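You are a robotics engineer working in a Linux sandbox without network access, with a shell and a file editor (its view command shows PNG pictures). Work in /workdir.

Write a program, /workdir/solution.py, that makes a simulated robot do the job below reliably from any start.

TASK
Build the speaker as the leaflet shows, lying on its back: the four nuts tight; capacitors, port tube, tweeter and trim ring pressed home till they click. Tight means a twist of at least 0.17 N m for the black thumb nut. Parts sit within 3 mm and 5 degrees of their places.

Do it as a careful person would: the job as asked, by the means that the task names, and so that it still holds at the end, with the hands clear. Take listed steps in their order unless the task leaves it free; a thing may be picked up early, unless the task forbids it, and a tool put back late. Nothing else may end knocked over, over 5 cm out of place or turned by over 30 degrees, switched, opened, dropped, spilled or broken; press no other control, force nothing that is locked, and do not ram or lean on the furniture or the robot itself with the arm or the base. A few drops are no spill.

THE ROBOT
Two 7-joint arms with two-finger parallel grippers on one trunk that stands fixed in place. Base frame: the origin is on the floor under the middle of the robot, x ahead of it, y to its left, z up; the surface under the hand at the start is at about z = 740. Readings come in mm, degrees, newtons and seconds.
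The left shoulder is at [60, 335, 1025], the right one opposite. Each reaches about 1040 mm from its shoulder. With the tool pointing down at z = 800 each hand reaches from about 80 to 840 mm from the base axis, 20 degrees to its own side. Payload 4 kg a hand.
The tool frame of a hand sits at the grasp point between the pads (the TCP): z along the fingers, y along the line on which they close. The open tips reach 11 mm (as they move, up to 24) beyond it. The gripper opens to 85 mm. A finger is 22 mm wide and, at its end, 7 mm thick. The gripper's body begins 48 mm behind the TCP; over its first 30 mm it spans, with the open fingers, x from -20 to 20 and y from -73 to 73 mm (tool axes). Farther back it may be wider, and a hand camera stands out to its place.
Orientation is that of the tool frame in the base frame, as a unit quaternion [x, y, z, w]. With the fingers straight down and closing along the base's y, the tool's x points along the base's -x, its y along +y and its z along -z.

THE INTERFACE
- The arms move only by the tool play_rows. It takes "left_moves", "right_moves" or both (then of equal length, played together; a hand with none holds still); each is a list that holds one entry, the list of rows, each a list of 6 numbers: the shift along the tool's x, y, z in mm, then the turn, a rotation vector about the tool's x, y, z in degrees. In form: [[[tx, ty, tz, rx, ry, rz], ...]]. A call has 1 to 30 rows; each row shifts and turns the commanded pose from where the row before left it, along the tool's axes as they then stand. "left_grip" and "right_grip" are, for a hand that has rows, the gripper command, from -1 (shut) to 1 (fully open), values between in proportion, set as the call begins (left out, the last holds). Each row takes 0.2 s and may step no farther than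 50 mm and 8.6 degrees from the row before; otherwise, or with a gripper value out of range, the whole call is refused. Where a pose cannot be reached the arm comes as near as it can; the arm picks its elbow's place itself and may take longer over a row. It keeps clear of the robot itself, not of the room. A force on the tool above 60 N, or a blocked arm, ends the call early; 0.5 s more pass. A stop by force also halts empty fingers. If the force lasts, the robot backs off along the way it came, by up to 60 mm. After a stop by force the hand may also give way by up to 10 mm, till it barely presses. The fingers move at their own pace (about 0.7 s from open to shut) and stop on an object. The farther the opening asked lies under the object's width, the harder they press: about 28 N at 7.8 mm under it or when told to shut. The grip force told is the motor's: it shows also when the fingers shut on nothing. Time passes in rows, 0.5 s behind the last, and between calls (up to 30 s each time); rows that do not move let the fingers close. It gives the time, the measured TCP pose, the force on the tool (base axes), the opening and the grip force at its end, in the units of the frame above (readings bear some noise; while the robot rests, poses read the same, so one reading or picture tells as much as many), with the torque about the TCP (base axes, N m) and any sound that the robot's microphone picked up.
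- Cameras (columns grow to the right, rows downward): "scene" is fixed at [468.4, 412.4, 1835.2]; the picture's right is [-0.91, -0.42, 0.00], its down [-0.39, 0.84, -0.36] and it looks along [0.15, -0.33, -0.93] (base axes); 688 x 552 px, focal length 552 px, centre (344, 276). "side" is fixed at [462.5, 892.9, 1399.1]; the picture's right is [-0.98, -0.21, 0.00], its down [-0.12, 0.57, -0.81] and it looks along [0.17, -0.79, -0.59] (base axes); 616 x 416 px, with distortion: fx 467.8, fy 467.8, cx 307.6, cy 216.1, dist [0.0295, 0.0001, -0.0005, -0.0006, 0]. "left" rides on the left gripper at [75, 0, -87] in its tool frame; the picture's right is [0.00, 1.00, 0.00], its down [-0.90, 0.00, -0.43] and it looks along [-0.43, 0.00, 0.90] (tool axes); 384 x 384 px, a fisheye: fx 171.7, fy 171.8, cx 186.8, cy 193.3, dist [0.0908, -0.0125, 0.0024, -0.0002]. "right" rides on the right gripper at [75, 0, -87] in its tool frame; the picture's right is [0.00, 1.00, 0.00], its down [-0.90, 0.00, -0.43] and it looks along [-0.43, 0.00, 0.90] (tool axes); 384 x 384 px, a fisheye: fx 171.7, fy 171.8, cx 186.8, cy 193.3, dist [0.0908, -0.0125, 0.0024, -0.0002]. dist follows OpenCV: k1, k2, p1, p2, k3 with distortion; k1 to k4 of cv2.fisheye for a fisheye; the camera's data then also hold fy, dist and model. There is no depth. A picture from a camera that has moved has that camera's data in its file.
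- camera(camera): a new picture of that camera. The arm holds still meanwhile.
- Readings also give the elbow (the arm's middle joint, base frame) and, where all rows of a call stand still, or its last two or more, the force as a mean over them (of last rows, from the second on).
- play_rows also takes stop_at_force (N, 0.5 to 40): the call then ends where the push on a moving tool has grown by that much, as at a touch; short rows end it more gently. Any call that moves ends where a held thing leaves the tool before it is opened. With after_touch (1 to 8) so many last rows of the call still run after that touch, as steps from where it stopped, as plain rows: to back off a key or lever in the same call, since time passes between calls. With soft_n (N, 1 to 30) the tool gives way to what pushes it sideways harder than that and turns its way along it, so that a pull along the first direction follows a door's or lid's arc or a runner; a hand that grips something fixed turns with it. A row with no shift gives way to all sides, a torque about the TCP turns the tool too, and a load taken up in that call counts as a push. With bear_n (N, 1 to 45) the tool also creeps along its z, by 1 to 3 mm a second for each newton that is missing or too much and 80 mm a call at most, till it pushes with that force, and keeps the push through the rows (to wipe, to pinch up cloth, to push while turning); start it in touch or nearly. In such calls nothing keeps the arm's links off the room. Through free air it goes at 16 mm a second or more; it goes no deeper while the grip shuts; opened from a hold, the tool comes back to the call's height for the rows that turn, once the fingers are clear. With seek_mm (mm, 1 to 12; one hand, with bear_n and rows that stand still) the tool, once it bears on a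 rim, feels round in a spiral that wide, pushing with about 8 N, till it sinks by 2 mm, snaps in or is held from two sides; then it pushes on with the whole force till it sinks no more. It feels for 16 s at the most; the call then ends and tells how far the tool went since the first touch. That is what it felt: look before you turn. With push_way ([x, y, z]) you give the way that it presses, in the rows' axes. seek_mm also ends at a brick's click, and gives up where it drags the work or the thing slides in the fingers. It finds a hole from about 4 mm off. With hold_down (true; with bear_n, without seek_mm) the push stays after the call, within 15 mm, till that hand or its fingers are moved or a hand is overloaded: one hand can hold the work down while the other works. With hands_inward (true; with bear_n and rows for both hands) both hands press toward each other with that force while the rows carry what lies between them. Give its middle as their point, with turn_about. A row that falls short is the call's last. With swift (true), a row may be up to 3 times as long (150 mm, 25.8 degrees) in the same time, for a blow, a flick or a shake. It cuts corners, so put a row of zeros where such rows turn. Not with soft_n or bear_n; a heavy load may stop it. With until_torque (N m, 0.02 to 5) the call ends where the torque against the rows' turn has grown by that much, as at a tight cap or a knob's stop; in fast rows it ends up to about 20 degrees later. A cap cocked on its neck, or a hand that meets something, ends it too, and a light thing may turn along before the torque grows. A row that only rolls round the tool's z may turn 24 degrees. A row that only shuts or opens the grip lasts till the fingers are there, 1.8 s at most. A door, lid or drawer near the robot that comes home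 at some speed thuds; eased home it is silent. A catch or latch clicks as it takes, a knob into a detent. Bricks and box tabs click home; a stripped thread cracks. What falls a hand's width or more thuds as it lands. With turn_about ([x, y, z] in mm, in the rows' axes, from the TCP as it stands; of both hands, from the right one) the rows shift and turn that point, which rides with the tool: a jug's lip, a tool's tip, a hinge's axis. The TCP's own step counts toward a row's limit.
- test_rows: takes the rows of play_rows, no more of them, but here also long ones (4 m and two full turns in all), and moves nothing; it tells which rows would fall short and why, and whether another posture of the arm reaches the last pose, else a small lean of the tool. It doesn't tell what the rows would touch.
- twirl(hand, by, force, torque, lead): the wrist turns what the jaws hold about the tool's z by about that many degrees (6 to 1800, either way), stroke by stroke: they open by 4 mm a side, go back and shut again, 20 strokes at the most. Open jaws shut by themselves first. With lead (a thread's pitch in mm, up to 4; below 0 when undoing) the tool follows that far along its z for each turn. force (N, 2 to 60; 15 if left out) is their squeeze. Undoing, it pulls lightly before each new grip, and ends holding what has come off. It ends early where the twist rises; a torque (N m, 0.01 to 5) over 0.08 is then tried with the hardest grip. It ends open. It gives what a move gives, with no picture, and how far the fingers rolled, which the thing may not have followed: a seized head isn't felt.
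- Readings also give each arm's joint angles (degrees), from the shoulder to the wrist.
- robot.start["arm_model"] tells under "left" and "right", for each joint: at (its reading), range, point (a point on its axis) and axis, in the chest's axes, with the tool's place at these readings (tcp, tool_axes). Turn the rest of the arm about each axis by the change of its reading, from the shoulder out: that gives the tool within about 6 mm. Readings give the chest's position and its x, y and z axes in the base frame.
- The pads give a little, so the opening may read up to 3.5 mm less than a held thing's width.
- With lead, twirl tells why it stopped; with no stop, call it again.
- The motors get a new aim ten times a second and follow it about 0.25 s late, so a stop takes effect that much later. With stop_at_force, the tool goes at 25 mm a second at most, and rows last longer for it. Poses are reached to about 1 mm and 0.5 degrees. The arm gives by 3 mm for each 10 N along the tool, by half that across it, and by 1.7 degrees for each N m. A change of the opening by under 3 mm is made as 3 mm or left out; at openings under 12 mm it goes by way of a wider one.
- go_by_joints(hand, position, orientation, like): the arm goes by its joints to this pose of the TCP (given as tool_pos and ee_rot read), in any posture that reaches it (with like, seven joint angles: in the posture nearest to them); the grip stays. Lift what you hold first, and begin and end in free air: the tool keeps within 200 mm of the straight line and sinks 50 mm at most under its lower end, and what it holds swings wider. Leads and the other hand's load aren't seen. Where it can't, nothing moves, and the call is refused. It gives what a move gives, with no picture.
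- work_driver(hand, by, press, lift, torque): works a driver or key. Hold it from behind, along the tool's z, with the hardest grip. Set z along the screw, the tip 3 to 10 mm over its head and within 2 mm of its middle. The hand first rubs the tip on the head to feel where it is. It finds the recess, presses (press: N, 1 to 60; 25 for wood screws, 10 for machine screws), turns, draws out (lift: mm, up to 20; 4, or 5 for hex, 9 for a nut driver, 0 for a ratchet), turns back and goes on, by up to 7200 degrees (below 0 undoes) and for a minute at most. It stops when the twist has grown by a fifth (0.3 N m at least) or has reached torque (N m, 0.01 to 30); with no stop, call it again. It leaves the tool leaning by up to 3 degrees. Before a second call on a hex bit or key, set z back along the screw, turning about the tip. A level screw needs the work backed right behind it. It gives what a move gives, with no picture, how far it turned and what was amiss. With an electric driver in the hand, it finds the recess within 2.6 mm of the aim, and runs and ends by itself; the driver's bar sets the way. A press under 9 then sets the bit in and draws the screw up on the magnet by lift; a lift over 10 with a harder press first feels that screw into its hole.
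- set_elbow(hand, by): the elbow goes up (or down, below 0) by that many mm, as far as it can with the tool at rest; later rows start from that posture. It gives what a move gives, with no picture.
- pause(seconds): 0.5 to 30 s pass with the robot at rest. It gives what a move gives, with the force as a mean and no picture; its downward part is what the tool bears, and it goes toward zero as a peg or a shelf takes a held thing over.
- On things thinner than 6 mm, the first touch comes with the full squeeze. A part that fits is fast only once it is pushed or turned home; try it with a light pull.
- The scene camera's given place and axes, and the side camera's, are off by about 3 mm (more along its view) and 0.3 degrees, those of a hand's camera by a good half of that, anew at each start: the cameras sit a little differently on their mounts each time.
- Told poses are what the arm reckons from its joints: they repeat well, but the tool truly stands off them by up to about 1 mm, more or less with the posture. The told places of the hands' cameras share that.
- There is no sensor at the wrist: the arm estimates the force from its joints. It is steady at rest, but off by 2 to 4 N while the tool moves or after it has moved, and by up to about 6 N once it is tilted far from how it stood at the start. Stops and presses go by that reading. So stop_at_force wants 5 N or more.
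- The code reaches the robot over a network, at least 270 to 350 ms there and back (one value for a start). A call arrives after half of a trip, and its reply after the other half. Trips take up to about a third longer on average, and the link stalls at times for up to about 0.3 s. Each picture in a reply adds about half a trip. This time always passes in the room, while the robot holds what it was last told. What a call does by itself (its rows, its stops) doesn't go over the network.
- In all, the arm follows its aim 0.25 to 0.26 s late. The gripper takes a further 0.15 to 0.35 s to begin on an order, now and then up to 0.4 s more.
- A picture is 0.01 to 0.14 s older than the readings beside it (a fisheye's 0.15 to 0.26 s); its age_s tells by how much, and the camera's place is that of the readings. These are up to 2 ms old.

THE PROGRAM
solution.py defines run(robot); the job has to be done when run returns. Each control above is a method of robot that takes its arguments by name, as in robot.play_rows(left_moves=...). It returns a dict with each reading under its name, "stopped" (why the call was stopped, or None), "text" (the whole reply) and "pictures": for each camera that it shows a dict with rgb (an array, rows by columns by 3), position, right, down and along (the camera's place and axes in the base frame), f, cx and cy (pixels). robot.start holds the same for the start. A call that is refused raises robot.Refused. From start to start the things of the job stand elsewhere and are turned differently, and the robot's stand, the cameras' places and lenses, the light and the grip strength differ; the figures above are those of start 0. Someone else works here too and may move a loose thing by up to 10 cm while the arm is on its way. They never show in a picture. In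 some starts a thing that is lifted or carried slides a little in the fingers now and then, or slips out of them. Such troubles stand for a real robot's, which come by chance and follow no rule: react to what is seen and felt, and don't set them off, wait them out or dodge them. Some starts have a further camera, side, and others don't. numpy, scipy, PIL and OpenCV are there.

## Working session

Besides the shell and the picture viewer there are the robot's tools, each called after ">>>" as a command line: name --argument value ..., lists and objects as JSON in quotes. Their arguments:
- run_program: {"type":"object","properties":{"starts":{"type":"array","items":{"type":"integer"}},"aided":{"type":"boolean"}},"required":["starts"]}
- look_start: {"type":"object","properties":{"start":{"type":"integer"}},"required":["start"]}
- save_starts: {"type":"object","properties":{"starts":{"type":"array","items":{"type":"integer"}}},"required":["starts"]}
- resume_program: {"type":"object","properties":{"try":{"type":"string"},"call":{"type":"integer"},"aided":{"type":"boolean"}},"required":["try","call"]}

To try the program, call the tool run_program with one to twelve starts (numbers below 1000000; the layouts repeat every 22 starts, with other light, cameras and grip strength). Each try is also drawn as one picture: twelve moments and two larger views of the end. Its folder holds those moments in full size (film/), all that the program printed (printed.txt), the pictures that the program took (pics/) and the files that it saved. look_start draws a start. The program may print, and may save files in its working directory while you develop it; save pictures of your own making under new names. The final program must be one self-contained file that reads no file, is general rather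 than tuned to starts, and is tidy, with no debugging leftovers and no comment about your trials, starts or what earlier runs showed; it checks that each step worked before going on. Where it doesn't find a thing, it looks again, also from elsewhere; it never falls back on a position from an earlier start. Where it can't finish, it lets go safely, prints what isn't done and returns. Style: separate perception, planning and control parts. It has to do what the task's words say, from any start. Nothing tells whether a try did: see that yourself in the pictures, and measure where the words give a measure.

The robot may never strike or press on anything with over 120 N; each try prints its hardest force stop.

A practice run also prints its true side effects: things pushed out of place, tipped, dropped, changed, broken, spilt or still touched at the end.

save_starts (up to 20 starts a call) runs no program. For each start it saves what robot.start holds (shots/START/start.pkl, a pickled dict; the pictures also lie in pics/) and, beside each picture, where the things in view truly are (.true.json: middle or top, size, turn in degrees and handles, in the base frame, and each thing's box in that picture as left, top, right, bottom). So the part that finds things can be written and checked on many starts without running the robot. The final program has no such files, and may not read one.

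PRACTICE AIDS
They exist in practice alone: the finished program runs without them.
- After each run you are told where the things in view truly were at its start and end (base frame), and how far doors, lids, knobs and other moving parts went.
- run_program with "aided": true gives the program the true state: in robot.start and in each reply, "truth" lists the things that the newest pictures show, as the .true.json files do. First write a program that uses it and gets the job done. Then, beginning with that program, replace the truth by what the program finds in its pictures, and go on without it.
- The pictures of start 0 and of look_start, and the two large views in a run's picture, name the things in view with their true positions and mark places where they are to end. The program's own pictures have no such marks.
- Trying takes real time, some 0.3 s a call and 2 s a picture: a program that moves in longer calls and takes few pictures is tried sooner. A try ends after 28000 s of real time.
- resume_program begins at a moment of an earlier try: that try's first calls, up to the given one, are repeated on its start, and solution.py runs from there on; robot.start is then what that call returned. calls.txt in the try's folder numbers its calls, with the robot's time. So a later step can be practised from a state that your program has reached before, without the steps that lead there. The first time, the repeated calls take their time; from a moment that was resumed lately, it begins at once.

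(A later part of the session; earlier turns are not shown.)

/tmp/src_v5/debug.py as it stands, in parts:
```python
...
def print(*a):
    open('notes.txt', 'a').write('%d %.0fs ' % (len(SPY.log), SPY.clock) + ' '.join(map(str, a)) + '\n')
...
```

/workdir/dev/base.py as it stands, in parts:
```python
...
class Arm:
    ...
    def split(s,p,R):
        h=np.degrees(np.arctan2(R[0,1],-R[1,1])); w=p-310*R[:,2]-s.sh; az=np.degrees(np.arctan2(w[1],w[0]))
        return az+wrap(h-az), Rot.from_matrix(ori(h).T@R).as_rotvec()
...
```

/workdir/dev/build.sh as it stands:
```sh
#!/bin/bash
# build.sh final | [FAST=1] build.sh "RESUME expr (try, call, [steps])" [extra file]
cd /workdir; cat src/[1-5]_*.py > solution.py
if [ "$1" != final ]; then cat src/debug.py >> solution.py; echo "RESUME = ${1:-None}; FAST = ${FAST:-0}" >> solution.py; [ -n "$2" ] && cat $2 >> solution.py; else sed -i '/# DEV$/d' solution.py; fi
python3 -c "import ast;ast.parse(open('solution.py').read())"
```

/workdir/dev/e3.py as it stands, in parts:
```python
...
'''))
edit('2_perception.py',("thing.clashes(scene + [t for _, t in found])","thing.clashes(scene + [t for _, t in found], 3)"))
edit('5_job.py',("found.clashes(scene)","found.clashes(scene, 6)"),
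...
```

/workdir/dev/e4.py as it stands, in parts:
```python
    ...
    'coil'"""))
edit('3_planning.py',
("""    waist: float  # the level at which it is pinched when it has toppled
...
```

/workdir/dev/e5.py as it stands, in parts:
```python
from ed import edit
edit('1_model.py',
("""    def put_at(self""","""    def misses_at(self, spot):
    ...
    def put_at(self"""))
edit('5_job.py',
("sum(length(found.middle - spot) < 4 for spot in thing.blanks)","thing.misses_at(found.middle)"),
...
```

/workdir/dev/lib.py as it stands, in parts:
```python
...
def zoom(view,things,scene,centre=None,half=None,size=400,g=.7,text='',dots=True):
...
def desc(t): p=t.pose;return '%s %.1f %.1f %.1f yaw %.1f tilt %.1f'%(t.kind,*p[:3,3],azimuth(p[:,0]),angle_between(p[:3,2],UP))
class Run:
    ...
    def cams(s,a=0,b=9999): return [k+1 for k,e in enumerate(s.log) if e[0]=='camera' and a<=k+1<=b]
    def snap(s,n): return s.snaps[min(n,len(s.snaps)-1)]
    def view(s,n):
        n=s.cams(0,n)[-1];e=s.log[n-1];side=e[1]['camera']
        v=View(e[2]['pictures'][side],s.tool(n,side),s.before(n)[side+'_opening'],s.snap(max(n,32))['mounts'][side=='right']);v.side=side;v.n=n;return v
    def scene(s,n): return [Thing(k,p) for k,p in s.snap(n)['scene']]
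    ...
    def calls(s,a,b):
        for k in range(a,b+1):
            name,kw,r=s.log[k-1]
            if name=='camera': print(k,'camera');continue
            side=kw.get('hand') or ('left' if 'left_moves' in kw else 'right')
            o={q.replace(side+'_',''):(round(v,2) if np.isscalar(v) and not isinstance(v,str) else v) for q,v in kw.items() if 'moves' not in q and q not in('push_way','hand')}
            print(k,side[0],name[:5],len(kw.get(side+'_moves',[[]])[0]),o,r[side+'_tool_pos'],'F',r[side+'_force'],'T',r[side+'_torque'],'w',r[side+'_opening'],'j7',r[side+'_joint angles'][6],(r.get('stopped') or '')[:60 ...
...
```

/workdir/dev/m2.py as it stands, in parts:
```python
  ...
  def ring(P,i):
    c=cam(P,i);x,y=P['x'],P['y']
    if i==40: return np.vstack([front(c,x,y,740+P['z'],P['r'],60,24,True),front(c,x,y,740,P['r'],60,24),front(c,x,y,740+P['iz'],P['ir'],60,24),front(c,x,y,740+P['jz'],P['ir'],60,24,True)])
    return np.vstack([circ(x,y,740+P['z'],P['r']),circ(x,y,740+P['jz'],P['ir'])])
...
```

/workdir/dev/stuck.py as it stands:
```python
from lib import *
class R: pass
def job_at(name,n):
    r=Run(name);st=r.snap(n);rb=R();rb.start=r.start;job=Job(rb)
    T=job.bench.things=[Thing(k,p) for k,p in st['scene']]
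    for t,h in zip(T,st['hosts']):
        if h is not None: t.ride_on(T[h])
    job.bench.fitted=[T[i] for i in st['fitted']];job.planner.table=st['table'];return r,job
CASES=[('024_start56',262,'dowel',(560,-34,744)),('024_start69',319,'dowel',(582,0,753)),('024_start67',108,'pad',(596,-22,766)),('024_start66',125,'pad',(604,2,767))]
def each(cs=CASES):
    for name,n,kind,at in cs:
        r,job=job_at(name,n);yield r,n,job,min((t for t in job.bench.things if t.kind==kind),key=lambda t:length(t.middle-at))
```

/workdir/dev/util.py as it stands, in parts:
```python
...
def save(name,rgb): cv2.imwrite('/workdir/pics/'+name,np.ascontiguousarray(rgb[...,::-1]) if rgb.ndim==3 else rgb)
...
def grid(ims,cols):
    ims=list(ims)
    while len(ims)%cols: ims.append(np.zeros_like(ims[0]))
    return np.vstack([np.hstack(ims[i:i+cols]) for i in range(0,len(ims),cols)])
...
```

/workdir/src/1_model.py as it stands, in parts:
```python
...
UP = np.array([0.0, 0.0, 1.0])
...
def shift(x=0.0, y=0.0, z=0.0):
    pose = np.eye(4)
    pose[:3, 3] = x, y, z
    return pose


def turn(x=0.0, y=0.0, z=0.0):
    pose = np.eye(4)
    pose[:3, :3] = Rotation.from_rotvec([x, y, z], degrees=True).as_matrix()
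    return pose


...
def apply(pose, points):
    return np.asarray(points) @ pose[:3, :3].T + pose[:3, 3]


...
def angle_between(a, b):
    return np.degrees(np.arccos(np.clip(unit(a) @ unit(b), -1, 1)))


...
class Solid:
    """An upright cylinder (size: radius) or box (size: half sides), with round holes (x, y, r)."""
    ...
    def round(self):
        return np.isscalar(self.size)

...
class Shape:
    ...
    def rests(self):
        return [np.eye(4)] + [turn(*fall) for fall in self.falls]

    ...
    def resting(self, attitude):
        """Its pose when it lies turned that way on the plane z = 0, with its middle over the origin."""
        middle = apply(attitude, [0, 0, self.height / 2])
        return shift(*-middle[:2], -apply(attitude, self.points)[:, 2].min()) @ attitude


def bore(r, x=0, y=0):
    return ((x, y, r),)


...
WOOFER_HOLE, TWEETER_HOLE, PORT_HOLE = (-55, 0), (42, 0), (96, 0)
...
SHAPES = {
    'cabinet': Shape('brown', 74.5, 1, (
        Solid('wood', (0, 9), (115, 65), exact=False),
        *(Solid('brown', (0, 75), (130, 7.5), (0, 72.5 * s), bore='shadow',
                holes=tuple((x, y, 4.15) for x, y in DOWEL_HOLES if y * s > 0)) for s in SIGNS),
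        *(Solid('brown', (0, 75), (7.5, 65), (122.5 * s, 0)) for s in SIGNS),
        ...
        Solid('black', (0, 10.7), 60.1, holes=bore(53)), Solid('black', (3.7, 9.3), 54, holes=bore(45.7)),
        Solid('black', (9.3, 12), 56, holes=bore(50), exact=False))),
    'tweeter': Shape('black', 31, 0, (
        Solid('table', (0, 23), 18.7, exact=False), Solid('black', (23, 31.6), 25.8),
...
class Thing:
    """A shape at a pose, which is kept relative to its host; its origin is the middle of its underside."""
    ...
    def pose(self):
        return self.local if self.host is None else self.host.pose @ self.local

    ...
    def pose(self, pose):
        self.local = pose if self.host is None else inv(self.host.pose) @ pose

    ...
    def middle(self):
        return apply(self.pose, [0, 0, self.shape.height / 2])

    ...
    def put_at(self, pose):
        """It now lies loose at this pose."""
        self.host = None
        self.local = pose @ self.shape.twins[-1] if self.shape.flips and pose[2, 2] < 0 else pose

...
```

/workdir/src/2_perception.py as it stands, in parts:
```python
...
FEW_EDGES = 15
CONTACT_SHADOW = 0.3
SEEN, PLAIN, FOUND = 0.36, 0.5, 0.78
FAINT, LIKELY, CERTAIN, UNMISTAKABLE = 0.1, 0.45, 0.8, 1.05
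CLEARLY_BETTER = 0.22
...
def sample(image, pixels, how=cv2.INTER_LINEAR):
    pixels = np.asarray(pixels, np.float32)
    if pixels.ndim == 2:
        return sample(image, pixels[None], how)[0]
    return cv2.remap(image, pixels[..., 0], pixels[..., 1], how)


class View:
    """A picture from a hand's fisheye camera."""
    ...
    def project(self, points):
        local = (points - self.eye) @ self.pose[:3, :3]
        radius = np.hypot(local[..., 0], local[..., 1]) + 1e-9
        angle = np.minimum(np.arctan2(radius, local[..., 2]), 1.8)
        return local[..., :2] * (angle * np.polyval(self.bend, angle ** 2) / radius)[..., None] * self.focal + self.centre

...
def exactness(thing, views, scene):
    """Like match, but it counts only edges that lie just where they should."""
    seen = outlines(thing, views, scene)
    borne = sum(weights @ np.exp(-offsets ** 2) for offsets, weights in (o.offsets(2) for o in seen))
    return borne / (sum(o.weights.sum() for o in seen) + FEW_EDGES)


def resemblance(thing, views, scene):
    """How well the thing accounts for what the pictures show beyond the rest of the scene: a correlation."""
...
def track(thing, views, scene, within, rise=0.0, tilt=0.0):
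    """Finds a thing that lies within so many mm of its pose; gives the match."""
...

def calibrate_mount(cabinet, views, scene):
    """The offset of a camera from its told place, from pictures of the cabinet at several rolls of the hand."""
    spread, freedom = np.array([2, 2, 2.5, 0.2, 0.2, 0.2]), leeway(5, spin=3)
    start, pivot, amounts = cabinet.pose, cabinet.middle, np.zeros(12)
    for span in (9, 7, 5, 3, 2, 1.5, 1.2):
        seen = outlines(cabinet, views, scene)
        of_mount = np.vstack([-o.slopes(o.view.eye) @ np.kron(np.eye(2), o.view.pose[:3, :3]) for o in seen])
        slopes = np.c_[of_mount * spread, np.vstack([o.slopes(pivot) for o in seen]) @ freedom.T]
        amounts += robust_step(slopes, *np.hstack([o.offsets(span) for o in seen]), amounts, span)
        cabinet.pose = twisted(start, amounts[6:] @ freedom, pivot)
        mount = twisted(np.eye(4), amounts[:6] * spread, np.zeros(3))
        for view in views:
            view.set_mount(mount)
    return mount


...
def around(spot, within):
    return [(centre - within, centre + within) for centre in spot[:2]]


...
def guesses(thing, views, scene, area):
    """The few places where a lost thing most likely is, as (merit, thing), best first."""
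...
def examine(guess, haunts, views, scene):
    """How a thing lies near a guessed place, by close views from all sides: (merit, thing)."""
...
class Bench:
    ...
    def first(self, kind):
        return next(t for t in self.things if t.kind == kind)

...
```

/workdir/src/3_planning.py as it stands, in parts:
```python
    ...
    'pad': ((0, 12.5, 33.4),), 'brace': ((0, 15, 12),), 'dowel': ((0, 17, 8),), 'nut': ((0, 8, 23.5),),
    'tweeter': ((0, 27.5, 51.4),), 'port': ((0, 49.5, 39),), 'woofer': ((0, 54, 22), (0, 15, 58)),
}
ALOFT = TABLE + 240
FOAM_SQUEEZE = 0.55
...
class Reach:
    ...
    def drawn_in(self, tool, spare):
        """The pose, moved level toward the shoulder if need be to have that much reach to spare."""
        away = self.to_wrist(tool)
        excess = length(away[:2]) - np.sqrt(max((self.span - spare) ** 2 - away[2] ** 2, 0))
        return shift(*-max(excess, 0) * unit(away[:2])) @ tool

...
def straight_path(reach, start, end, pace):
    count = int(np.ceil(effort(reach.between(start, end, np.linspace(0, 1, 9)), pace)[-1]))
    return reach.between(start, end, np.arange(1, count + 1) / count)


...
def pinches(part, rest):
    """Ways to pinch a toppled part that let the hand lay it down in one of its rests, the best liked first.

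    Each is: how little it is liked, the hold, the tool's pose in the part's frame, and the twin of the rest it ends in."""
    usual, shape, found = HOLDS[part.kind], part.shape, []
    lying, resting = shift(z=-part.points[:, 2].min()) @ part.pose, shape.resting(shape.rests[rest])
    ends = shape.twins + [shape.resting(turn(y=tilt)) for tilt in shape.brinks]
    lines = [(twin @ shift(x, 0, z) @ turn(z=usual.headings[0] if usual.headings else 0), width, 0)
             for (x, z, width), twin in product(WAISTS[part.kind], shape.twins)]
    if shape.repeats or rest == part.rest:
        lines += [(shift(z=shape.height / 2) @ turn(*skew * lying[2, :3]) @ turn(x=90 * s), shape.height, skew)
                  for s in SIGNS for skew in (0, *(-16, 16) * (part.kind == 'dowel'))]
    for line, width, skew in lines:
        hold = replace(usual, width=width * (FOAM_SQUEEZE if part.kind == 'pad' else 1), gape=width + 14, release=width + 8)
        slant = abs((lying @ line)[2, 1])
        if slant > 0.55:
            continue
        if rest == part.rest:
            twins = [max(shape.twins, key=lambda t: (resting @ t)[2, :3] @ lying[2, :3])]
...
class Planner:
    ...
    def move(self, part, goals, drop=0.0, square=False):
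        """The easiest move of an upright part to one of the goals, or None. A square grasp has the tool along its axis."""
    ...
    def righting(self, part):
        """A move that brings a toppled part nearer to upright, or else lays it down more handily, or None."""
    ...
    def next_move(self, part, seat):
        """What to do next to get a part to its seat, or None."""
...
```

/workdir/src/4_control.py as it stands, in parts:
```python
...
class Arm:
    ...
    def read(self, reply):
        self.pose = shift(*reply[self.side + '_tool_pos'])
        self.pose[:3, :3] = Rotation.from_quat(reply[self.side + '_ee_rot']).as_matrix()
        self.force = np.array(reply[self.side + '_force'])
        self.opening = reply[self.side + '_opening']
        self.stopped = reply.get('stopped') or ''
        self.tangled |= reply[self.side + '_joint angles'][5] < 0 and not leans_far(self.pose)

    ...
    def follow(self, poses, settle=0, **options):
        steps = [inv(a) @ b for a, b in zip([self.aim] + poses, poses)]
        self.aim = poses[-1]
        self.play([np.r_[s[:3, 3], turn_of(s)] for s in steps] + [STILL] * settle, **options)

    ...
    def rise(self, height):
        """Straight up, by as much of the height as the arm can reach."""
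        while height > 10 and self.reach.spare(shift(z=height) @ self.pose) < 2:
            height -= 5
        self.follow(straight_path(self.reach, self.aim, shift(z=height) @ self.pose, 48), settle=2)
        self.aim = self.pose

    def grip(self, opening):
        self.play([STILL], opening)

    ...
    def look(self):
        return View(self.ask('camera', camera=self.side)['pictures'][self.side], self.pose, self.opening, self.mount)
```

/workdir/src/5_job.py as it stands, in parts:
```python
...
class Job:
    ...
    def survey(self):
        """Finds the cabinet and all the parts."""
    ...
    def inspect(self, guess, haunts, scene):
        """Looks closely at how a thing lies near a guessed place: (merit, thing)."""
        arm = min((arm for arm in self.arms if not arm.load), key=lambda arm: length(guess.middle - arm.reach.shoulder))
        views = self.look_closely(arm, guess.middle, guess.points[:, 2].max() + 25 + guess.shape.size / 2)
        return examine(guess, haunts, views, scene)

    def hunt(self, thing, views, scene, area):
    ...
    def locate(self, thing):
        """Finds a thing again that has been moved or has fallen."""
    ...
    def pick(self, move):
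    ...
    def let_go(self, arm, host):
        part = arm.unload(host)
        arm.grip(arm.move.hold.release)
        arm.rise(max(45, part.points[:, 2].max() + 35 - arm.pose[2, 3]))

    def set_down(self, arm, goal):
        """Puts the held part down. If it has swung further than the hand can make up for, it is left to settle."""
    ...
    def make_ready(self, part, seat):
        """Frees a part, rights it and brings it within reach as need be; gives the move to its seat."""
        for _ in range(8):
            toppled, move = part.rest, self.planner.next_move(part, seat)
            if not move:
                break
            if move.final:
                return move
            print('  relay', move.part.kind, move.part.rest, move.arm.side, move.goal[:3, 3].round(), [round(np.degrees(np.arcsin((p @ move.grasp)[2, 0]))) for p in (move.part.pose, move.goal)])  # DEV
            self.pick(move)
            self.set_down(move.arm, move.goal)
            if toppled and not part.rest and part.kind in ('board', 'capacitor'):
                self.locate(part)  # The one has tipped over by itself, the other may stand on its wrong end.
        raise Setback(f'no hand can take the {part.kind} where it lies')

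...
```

```bash
cd /workdir/dev; export OMP_NUM_THREADS=1; cat lib.py | head -70; ls ../runs/025_start72/film | tail -5
```

```text
import sys,glob,time
from util import save,grid,gam,pickle
for f in sorted(glob.glob('/workdir/src/[1-5]_*.py')): exec(compile(open(f).read(),f,'exec'))
np.set_printoptions(precision=2,suppress=True,linewidth=200)
NAMES={'speaker cabinet':'cabinet','crossover board':'board','copper coil':'coil','damping pad':'pad','cross brace':'brace','dowel':'dowel','speaker baffle':'baffle','woofer':'woofer','yellow capacitor':'capacitor','black thumb nut':'nut','trim ring':'ring','tweeter':'tweeter','port tube':'port'}
def mkview(l,mount=np.eye(4)):
    T=np.eye(4);T[:3,:3]=l[4];T[:3,3]=l[3]
    v=View(l[2],T,l[5],mount);v.side=l[0];v.name=l[1];return v
def truthings(T):
    return [Thing(NAMES[t['name']],shift(*t['centre'][:2],t['foot_top_z'][0])@turn(z=t['yaw'])) for t in T if t['name'] in NAMES]
def zoom(view,things,scene,centre=None,half=None,size=400,g=.7,text='',dots=True):
    if centre is None: centre=things[0].middle
    c=view.project(np.asarray(centre,float))
    if half is None: half=1.35*np.hypot(things[0].shape.radius,things[0].shape.height/2)*172/length(centre-view.eye)+4
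    s=size/2/half
    M=np.array([[s,0,size/2-s*c[0]],[0,s,size/2-s*c[1]]])
    im=gam(np.clip(cv2.warpAffine(view.rgb,M,(size,size),flags=cv2.INTER_CUBIC),0,255),g)
    fr=cv2.warpAffine(view.free,M,(size,size))>.5
    im[cv2.morphologyEx(fr.astype(np.uint8),cv2.MORPH_GRADIENT,np.ones((2,2)))>0]=(0,200,255)
    for t in [t for t in things if dots and t.kind!='stand']:
        o=Outline(t,view,scene)
        if not len(o): continue
        for u,q in zip(o.pixels@M[:,:2].T+M[:,2],o.support(o.pixels)):
            cv2.circle(im,(int(u[0]*16),int(u[1]*16)),18,(0,255,0) if q>.4 else (255,0,0),-1,cv2.LINE_AA,4)
    cv2.putText(im,text,(4,14),0,.45,(255,0,255),1,cv2.LINE_AA)
    return im
def desc(t): p=t.pose;return '%s %.1f %.1f %.1f yaw %.1f tilt %.1f'%(t.kind,*p[:3,3],azimuth(p[:,0]),angle_between(p[:3,2],UP))
class Run:
    def __init__(s,name):
        s.name=name;s.__dict__.update(pickle.load(open('/workdir/runs/%s/log.pkl'%name,'rb')))
    def before(s,n):
        return next((e[2] for e in s.log[:n][::-1] if 'left_tool_pos' in e[2]),s.start)
    def tool(s,n,side):
        r=s.before(n);T=shift(*r[side+'_tool_pos']);T[:3,:3]=Rotation.from_quat(r[side+'_ee_rot']).as_matrix();return T
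    def cams(s,a=0,b=9999): return [k+1 for k,e in enumerate(s.log) if e[0]=='camera' and a<=k+1<=b]
    def snap(s,n): return s.snaps[min(n,len(s.snaps)-1)]
    def view(s,n):
        n=s.cams(0,n)[-1];e=s.log[n-1];side=e[1]['camera']
        v=View(e[2]['pictures'][side],s.tool(n,side),s.before(n)[side+'_opening'],s.snap(max(n,32))['mounts'][side=='right']);v.side=side;v.n=n;return v
    def scene(s,n): return [Thing(k,p) for k,p in s.snap(n)['scene']]
    def truth(s,n): return next((e[2]['truth'] for e in s.log[:n][::-1] if e[2].get('truth')),[])
    def tr(s,n,kind): return ' | '.join('%s %s y%s t%s'%(kind,t['centre'],t['yaw'],t.get('tilt')) for t in s.truth(n) if NAMES.get(t['name'])==kind)
    def calls(s,a,b):
        for k in range(a,b+1):
            name,kw,r=s.log[k-1]
            if name=='camera': print(k,'camera');continue
            side=kw.get('hand') or ('left' if 'left_moves' in kw else 'right')
            o={q.replace(side+'_',''):(round(v,2) if np.isscalar(v) and not isinstance(v,str) else v) for q,v in kw.items() if 'moves' not in q and q not in('push_way','hand')}
            print(k,side[0],name[:5],len(kw.get(side+'_moves',[[]])[0]),o,r[side+'_tool_pos'],'F',r[side+'_force'],'T',r[side+'_torque'],'w',r[side+'_opening'],'j7',r[side+'_joint angles'][6],(r.get('stopped') or '')[:60],r.get('heard') or '')
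    def pic(s,n,kind=None,half=None,size=400,dots=True,g=.7):
        v=s.view(n);sc=s.scene(v.n);tip=apply(v.tool,[0,0,30])
        if kind is None: return zoom(v,sc,sc,v.eye+v.pose[:3,2]*100,half or 192,size,g,'%s %d'%(s.name,v.n),dots)
        t=min((t for t in sc if t.kind==kind),key=lambda t:length(t.middle-tip))
        return zoom(v,[t],sc,None,half,size,g,'%s %d m%.2f'%(s.name,v.n,match(t,[v],sc)),dots)
07_1958s.png
08_2417s.png
09_3003s.png
10_4164s.png
11_4517s.png
```

```bash
cd /workdir/dev; export OMP_NUM_THREADS=1; cat > t60.py <<'EOF'
from lib import *
ims=[]
def keep(r,name,a,b):
    V=[r.view(k) for k in r.cams(a,b)];pickle.dump(dict(V=[(r.log[v.n-1][2]['pictures'][v.side],v.tool,v.opening,r.snap(v.n)['mounts'][v.side=='right']) for v in V],scene=r.snap(a)['scene']),open('/tmp/%s.pkl'%name,'wb'));return V
r=Run('025_start70')
V=keep(r,'ringA',720,736);ims+=[zoom(v,[],[],(835,18,746),75,300) for v in V[3:5]]
v=r.view(715);t=next(t for t in r.scene(715) if t.kind=='ring');ims+=[zoom(v,[],[],t.middle,110,300)];keep(r,'ringU',712,715)
V=keep(r,'ringB',818,833);ims+=[zoom(v,[],[],(652,94,836),75,300) for v in V[3:4]]
del r;r=Run('025_start72')
V=keep(r,'ringC',786,820);ims+=[zoom(v,[],[],(700,0,790),130,300) for v in V[:3]+V[4:5]]
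del r;r=Run('025_start74')
V=keep(r,'braceD',135,168);ims+=[zoom(v,[],[],(611,-138,750),100,300) for v in V[3:7]]
del r;r=Run('025_start73');n=[int(l.split()[0]) for l in open('../runs/025_start73/notes.txt') if 'DROP ring' in l or 'found ring' in l];keep(r,'ringE',n[0]+1,n[1])
save('a.png',grid(ims,4))
EOF
time python t60.py; grep "found ring" ../runs/0*/notes.txt
```

```text
../runs/015_start19/notes.txt:996 2467s   found ring 1.16 [ 795. -186.  746.] 0 was [ 798. -170.  793.]
../runs/017_start25/notes.txt:593 1454s   found ring [ 808. -113.  746.] 0 was [ 807. -110.  815.]
../runs/019_start53/notes.txt:403 1745s   found ring [887. -14. 746.] 0 was [866. -92. 746.]
../runs/022_start61/notes.txt:722 1913s   found ring [788. -97. 746.] 0 was [748. -40. 852.]
../runs/024_start58/notes.txt:585 1909s   found ring [608. 103. 837.] 2 was [615. 112. 834.]
../runs/024_start68/notes.txt:401 1054s   found ring [591. 133. 836.] 0 was [591. 133. 834.]
../runs/025_start70/notes.txt:736 2221s   found ring [835.  18. 746.] 0 was [803. -27. 853.]
../runs/025_start70/notes.txt:766 2316s   found ring [651.  92. 833.] 0 was [652.  94. 833.]
../runs/025_start70/notes.txt:798 2439s   found ring [655.  94. 833.] 0 was [652.  94. 833.]
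../runs/025_start70/notes.txt:833 2572s   found ring [651.  96. 838.] 1 was [652.  94. 833.]
../runs/025_start70/notes.txt:865 2677s   found ring [653.  94. 838.] 1 was [653.  94. 833.]
../runs/025_start72/notes.txt:1152 4470s   found ring [669.   7. 833.] 0 was [735. -48. 861.]
../runs/025_start73/notes.txt:643 1869s   found ring [ 813. -139.  746.] 0 was [ 837. -170.  791.]
real	0m3.264s
user	0m1.539s
sys	0m0.777s
```

View /workdir/pics/a.png

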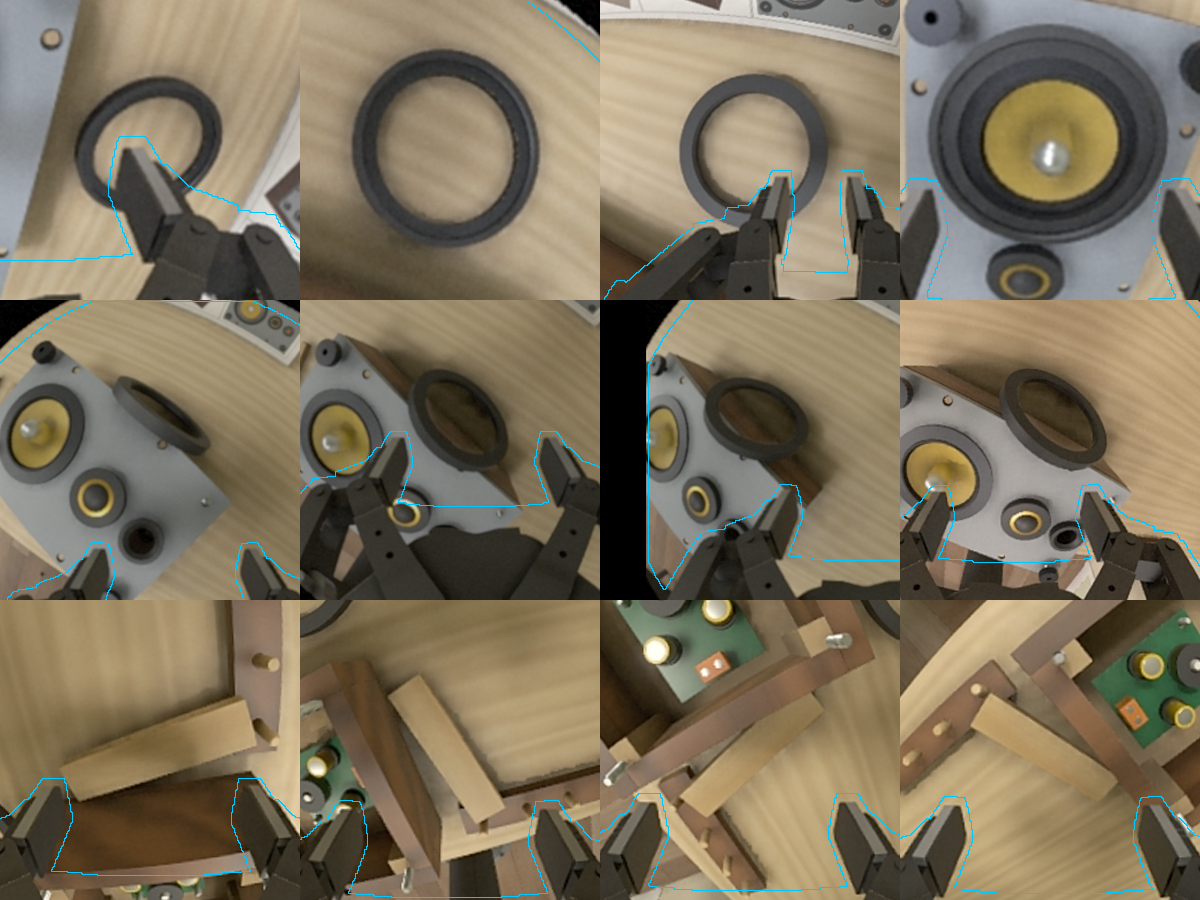

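```bash
cp -r /workdir/src /tmp/src_v6; cd /workdir/dev; export OMP_NUM_THREADS=1; cat > sub.py <<'EOF'
def sub(f,*pairs):
    p='/workdir/src/'+f;s=open(p).read()
    for a,b in pairs:
        assert s.count(a)==1,(f,a,s.count(a)); s=s.replace(a,b)
    open(p,'w').write(s)
EOF
python - <<'EOF'
from sub import sub
sub('1_model.py',("""        Solid('black', (9.3, 12), 56, holes=bore(50), exact=False))),
""","""        Solid('black', (9.3, 12), 56, holes=bore(50), exact=False),
        Solid('shadow', (3.6, 3.7), 53, holes=bore(46), exact=False)), ((0, 70), (0, 180), (0, 110))),
"""))
EOF
cat > t61.py <<'EOF'
from lib import *
import lib
def load(n):
    d=pickle.load(open('/tmp/%s.pkl'%n,'rb'));sc=[Thing(k,p) for k,p in d['scene']]
    return [View(*a) for a in d['V']],[t for t in sc if t.kind!=n[:-1]],next(t for t in sc if t.kind==n[:-1])
if __name__=='__main__':
  for n,at in (('ringA',(835,18,740)),('ringE',(813,-139,740)),('ringB',(651,96,832))):
    V,sc,_=load(n);W=V[3:7]
    for rest in (0,2):
        t=Thing('ring',shift(*at)@SHAPES['ring'].resting(SHAPES['ring'].rests[rest]));track(t,W,sc,4)
        bands=[]
        for r in (47,49,51,53,55,57,59):
            P=np.array([t.middle+(r*np.cos(a),r*np.sin(a),4) for a in np.linspace(0,6.28,60)])
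            bands.append(np.median(np.concatenate([sample(v.tones,v.project(P))[sample(v.free,v.project(P))>.9,0] for v in W])))
        print(n,rest,t.middle.round(1),'ex %.3f res %.3f'%(exactness(t,W,sc),resemblance(t,W,sc)),np.round(bands,2))
  V,sc,t=load('ringC');t0=time.time()
  G=guesses(t,V[:3],sc,around(t.middle,200));print(time.time()-t0)
  m,f=examine(G[0][1],[],V[3:7],sc);print(m,desc(f),f.rest,time.time()-t0)
  pickle.dump(f.pose,open('/tmp/ringpose.pkl','wb'))
  save('a.png',grid([zoom(v,[f],sc,size=300) for v in V[3:7]],4))
EOF
time python t61.py
```

```text
ringA 0 [835.2  17.9 746. ] ex 0.757 res 0.908 [3.9  3.81 3.77 3.77 3.85 3.92 4.01]
ringA 2 [834.9  18.1 746. ] ex 0.655 res 0.900 [3.9  3.81 3.76 3.76 3.85 3.92 4.01]
ringE 0 [ 813.  -139.2  746. ] ex 0.680 res 0.866 [3.84 3.92 3.93 3.92 3.92 3.93 3.93]
ringE 2 [ 812.8 -139.2  746. ] ex 0.587 res 0.849 [3.85 3.92 3.94 3.92 3.92 3.92 3.92]
ringB 0 [650.4  96.3 838. ] ex 0.710 res 0.736 [4.06 4.09 4.02 3.88 3.93 4.16 4.21]
ringB 2 [650.4  96.1 838. ] ex 0.450 res 0.662 [4.06 4.09 4.02 3.88 3.93 4.16 4.22]
  guess 1.15 [744.   5. 798.] 110
  guess 0.92 [547. -51. 899.] 110
  guess 0.5 [671. 106. 834.] 180
75.7482738494873
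  examine 0.46 [743.   6. 798.] t109 | 0.41 [744.   6. 799.] t70 | 0.46 [743.   6. 798.] t109 | 0.97 [742.   6. 796.] t59 |
0.9671162296323259 ring 737.0 7.5 792.6 yaw 0.7 tilt 59.5 1 169.913015127182
real	2m52.685s
user	2m47.073s
sys	0m0.484s
```

```bash
cd /workdir/dev; export OMP_NUM_THREADS=1; python - <<'EOF'
from sub import sub
sub('1_model.py',("""holes=bore(50), exact=False),
        Solid('shadow', (3.6, 3.7), 53, holes=bore(46), exact=False)), ((0, 70)""","""holes=bore(50), exact=False)), ((0, 70)"""))
sub('2_perception.py',("""def calibrate_mount(""",'''def settle_face(ring, views):
    """Turns the ring over if the pictures show its other face: the underside has a darker recess."""
    way_up = np.sign(ring.pose[2, 2])
    circle = np.array([turn(z=angle)[:3, 0] for angle in range(0, 360, 6)])
    bands = apply(ring.pose, [radius * circle + (6 + 4 * way_up) * UP for radius in (51.5, 57)])
    steps = [0.0]
    for view in views:
        if angle_between(view.eye - ring.middle, way_up * ring.pose[:3, 2]) < 60:
            pixels = view.project(bands)
            inner, outer = sample(view.tones, pixels)[..., 0]
            steps += list((outer - inner)[sample(view.free, pixels).min(0) > 0.9])
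    print('  face', round(np.median(steps), 3), len(steps))  # DEV
    if (np.median(steps) > RECESS_STEP) == (way_up > 0):
        ring.pose = ring.pose @ shift(z=ring.shape.height) @ turn(x=180)


def calibrate_mount('''),("CONTACT_SHADOW = 0.3\n","CONTACT_SHADOW = 0.3\nRECESS_STEP = 0.06\n"))
sub('3_planning.py',("""'woofer': ((0, 54, 22), (0, 15, 58)),
""","""'woofer': ((0, 54, 22), (0, 15, 58)),
    'ring': ((52.8, 6, 15),),
"""),("""    lines = [(twin @ shift(x, 0, z) @ turn(z=usual.headings[0] if usual.headings else 0), width, 0)
""","""    heading = usual.headings[0] if usual.headings else 90 * (part.kind == 'ring')
    lines = [(twin @ shift(x, 0, z) @ turn(z=heading), width, 0)
"""),("    if shape.repeats or rest == part.rest:\n","    if shape.repeats or (rest == part.rest and part.kind != 'ring'):\n"))
sub('5_job.py',("""        return examine(guess, haunts, views, scene)
""","""        merit, thing = examine(guess, haunts, views, scene)
        if thing.kind == 'ring':
            settle_face(thing, views)
        return merit, thing
"""),("""        arm.grip(arm.move.hold.release)
        arm.rise(""","""        arm.grip(arm.move.hold.release)
        if part.kind == 'ring' and part.rest:  # One finger is still inside it.
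            arm.follow(straight_path(arm.reach, arm.aim, arm.reach.drawn_in(arm.aim @ shift(z=-75), 2), 10))
        arm.rise("""),("""            if toppled and not part.rest and part.kind in ('board', 'capacitor'):
                self.locate(part)  # The one has tipped over by itself, the other may stand on its wrong end.
""","""            if toppled and (part.kind, part.rest) in (('board', 0), ('ring', 1), ('capacitor', 0)):
                self.locate(part)  # The first two have tipped over by themselves, the last may stand on its wrong end.
"""))
EOF
cat > t62.py <<'EOF'
from stuck import *
from t61 import load
for n,at in (('ringA',(835,18,740)),('ringE',(813,-139,740)),('ringB',(651,96,832)),('ringC',None)):
    V,sc,_=load(n);W=V[3:7]
    t=Thing('ring',shift(*at) if at else pickle.load(open('/tmp/ringpose.pkl','rb')));track(t,W,sc,2);settle_face(t,W);print(n,t.rest,t.tilt)
def show(job,ring):
    t0=time.time();seat=job.bench.first('baffle').pose@shift(*WOOFER_HOLE,12)
    m=job.planner.next_move(ring,seat)
    print('rest',ring.rest,m and (m.final,m.arm.side,desc(Thing('ring',m.goal)),[round(np.degrees(np.arcsin((p@m.grasp)[2,0]))) for p in (ring.pose,m.goal)],(m.goal@m.grasp)[:3,3].round()),'%.0fs'%(time.time()-t0),flush=True)
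r,job=job_at('025_start72',786);ring=job.bench.first('ring');ring.put_at(t.pose);show(job,ring)
ring.put_at(t.pose@shift(z=12)@turn(x=180));show(job,ring)
for at in ((835,18),(790,-190),(860,-260)):
    ring.put_at(shift(*at,752)@turn(x=180));show(job,ring)
EOF
time timeout 500 python t62.py
```

```text
  face 0.172 211
ringA 2 179.99988540334746
  face -0.001 220
ringE 0 0.00011459665254114654
  face 0.164 241
ringB 2 179.99988540334746
  face 0.013 61
ringC 1 59.47489912354488
rest 1 (False, 'right', 'ring 755.0 -210.0 740.0 yaw -15.0 tilt 0.0', [6, 60], array([ 728., -162.,  763.])) 1s
rest 3 (False, 'right', 'ring 755.0 -210.0 752.0 yaw -15.0 tilt 180.0', [6, 60], array([ 728., -162.,  763.])) 7s
rest 2 (False, 'left', 'ring 805.0 270.6 796.5 yaw -168.8 tilt 70.0', [60, -50], array([752., 286., 805.])) 3s
rest 2 (False, 'right', 'ring 630.0 -279.4 796.5 yaw -30.6 tilt 70.0', [60, -50], array([ 577., -264.,  805.])) 4s
rest 2 (False, 'right', 'ring 655.0 -279.4 796.5 yaw -51.9 tilt 70.0', [60, -50], array([ 602., -264.,  805.])) 4s
real	0m21.744s
user	0m20.407s
sys	0m0.628s
```

```bash
cd /workdir/dev; cat > x_ring.py <<'EOF'
EXP_STARTS = range(1000)
def experiment(job):
    job.survey(); ring = job.bench.first('ring')
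    ring.pose = ring.pose @ shift(z=12) @ turn(x=180)
    for k in range(2):
        move = job.planner.righting(ring)
        print('MOVE', ring.rest, move and (move.arm.side, move.goal[:3, 3].round()))
        job.pick(move); job.set_down(move.arm, move.goal); move.arm.look(); job.locate(ring)
        if not ring.rest: break
EOF
./build.sh None dev/x_ring.py
```

```text
(no output)
```

>>> run_program --starts '[70,73]' --aided true

```text
start 70: the program ran to its end; ended at 72 s after 32 calls; force stops 0; side effects: none; picture: runs/026_start70/film.png
truly, at the start (base frame, mm): speaker cabinet middle [656.0, 52.0, 787.0], turned -96.0 degrees; crossover board middle [702.0, -160.0, 750.0], turned -99.0 degrees; copper coil middle [654.0, -288.0, 748.0], turned -113.0 degrees; damping pad middle [611.0, -146.0, 752.0], turned -72.0 degrees; damping pad middle [595.0, -270.0, 752.0], turned -92.0 degrees; cross brace middle [575.0, -358.0, 755.0], turned -84.0 degrees; dowel middle [543.0, -144.0, 759.0], turned -92.0 degrees; dowel middle [541.0, -184.0, 759.0], turned -92.0 degrees; dowel middle [540.0, -224.0, 759.0], turned -92.0 degrees; dowel middle [539.0, -264.0, 759.0], turned -92.0 degrees; speaker baffle middle [646.0, 338.0, 760.0], turned -91.0 degrees; woofer middle [843.0, 270.0, 773.0], turned -96.0 degrees; yellow capacitor middle [782.0, -225.0, 752.0], turned -66.0 degrees; yellow capacitor middle [782.0, -307.0, 752.0], turned -75.0 degrees; black thumb nut middle [531.0, 451.0, 747.0], turned -106.0 degrees; black thumb nut middle [521.0, 383.0, 747.0], turned -86.0 degrees
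truly, at the end (base frame, mm): speaker cabinet middle [656.0, 52.0, 787.0], turned -96.0 degrees; crossover board middle [702.0, -160.0, 750.0], turned -99.0 degrees; copper coil middle [654.0, -288.0, 748.0], turned -113.0 degrees; damping pad middle [611.0, -146.0, 752.0], turned -72.0 degrees; damping pad middle [595.0, -270.0, 752.0], turned -92.0 degrees; cross brace middle [575.0, -358.0, 755.0], turned -84.0 degrees; dowel middle [543.0, -144.0, 759.0], turned -92.0 degrees; dowel middle [541.0, -184.0, 759.0], turned -92.0 degrees; dowel middle [540.0, -224.0, 759.0], turned -92.0 degrees; dowel middle [539.0, -264.0, 759.0], turned -92.0 degrees; speaker baffle middle [646.0, 338.0, 760.0], turned -91.0 degrees; woofer middle [843.0, 270.0, 773.0], turned -96.0 degrees; yellow capacitor middle [782.0, -225.0, 752.0], turned -66.0 degrees; yellow capacitor middle [782.0, -307.0, 752.0], turned -75.0 degrees; black thumb nut middle [531.0, 451.0, 747.0], turned -106.0 degrees; black thumb nut middle [521.0, 383.0, 747.0], turned -86.0 degrees

start 73: the program ran to its end; ended at 326 s after 96 calls; force stops 0; side effects: none; picture: runs/026_start73/film.png
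truly, at the start (base frame, mm): speaker cabinet middle [636.0, 54.0, 787.0], turned -97.0 degrees; crossover board middle [697.0, -155.0, 750.0], turned -83.0 degrees; copper coil middle [685.0, -263.0, 748.0], turned -105.0 degrees; damping pad middle [610.0, -161.0, 752.0], turned -65.0 degrees; damping pad middle [610.0, -280.0, 752.0], turned -84.0 degrees; cross brace middle [588.0, -399.0, 755.0], turned -117.0 degrees; dowel middle [542.0, -185.0, 759.0], turned -93.0 degrees; speaker baffle middle [649.0, 380.0, 760.0], turned -89.0 degrees; woofer middle [864.0, 215.0, 773.0], turned -92.0 degrees; yellow capacitor middle [738.0, -261.0, 752.0], turned -104.0 degrees; yellow capacitor middle [742.0, -366.0, 752.0], turned -63.0 degrees; black thumb nut middle [539.0, 462.0, 747.0], turned -88.0 degrees; black thumb nut middle [530.0, 396.0, 747.0], turned -90.0 degrees; black thumb nut middle [523.0, 332.0, 747.0], turned -102.0 degrees; black thumb nut middle [523.0, 249.0, 747.0], turned -78.0 degrees; trim ring middle [856.0, -198.0, 746.0], turned -89.0 degrees
truly, at the end (base frame, mm): speaker cabinet middle [636.0, 54.0, 787.0], turned -97.0 degrees; crossover board middle [697.0, -155.0, 750.0], turned -83.0 degrees; copper coil middle [685.0, -263.0, 748.0], turned -105.0 degrees; damping pad middle [610.0, -161.0, 752.0], turned -65.0 degrees; damping pad middle [610.0, -280.0, 752.0], turned -84.0 degrees; cross brace middle [588.0, -399.0, 755.0], turned -117.0 degrees; dowel middle [542.0, -185.0, 759.0], turned -93.0 degrees; dowel middle [539.0, -225.0, 759.0], turned -93.0 degrees; dowel middle [537.0, -265.0, 759.0], turned -93.0 degrees; dowel middle [535.0, -305.0, 759.0], turned -93.0 degrees; speaker baffle middle [649.0, 380.0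, 760.0], turned -89.0 degrees; woofer middle [864.0, 215.0, 773.0], turned -92.0 degrees; yellow capacitor middle [738.0, -261.0, 752.0], turned -104.0 degrees; yellow capacitor middle [742.0, -366.0, 752.0], turned -63.0 degrees; black thumb nut middle [539.0, 462.0, 747.0], turned -88.0 degrees; black thumb nut middle [530.0, 396.0, 747.0], turned -90.0 degrees
```

```bash
cd /workdir/runs; cut -c1-150 026_start70/notes.txt | head -5; cut -c1-150 026_start73/notes.txt; cd ../dev; export OMP_NUM_THREADS=1; python - <<'EOF'
from lib import *
r=Run('026_start73');r.calls(38,48)
EOF
```

```text
23 49s   calibrated 0.7
32 71s   calibrated 0.69
32 71s MOVE 2 None
32 71s CRASH Traceback (most recent call last):
  File "solution.py", line 2120, in run
23 51s   calibrated 0.7
32 74s   calibrated 0.71
32 74s MOVE 2 ('right', array([802., -40., 796.]))
36 102s   sight ring 0.83 [0.6 0.2]
43 119s   load ring 0.35 [-0.3 -0.1  2.2]
56 145s   guess 2.31 [793. -58. 746.] 0
56 145s   guess 0.8 [ 661. -162.  798.] 110
56 145s   guess 0.61 [722. -69. 798.] 110
64 194s   face 0.121 223
64 194s   found ring [792. -59. 746.] 180 was [805. -35. 799.]
64 194s MOVE 2 ('right', array([802., -40., 796.]))
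68 230s   sight ring 0.72 [-0.2  1.4]
75 250s   load ring 0.13 [0. 0. 0.]
75 250s   slid ring 0.13 0.71 [-0.4 -0.4  8.2] [ 1.7 -0.5  0.5]
88 276s   guess 2.09 [780. -55. 746.] 0
88 276s   guess 0.81 [ 662. -164.  798.] 110
88 276s   guess 0.61 [ 741. -120.  800.] 70
96 325s   face -0.016 224
96 325s   found ring [781. -55. 746.] 0 was [805. -35. 799.]
96 325s END real 649 cpu 162
38 r play_ 5 {'stop_at_force': 7} [830.7, -150.3, 762.7] F [-0.9, 0.5, 3.2] T [-0.04, 0.42, -0.09] w 28.3 j7 4.0  
39 r play_ 1 {'grip': -1.0} [830.5, -150.3, 762.8] F [-0.6, 0.4, 3.0] T [0.01, 0.37, -0.07] w 14.0 j7 4.0  
40 r play_ 12 {} [704.3, -180.6, 979.1] F [-0.3, -0.2, -0.5] T [0.09, -0.16, 0.03] w 13.7 j7 2.2  
41 r play_ 19 {} [689.3, -128.2, 979.7] F [0.2, -0.2, -0.6] T [0.09, -0.05, -0.1] w 13.7 j7 -132.6  
42 r play_ 11 {} [840.7, -79.7, 845.4] F [-1.8, 0.7, 0.6] T [-0.01, -0.23, -0.18] w 12.9 j7 -90.5  
43 camera
44 r play_ 12 {'stop_at_force': 5} [840.9, -79.5, 801.6] F [-1.6, 0.6, 1.0] T [-0.08, -0.28, -0.16] w 12.9 j7 -87.6  
45 r play_ 1 {'grip': -0.46} [840.8, -79.5, 802.0] F [-1.6, 0.5, 1.4] T [-0.06, -0.25, -0.15] w 22.7 j7 -87.6  
46 r play_ 8 {} [811.7, -127.9, 850.8] F [-1.1, 0.4, -0.2] T [0.1, -0.35, -0.19] w 22.7 j7 -84.0  
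47 r play_ 3 {} [811.6, -128.0, 895.9] F [-2.1, 0.3, 1.1] T [-0.02, -0.3, -0.29] w 22.7 j7 -88.6  
48 camera
```

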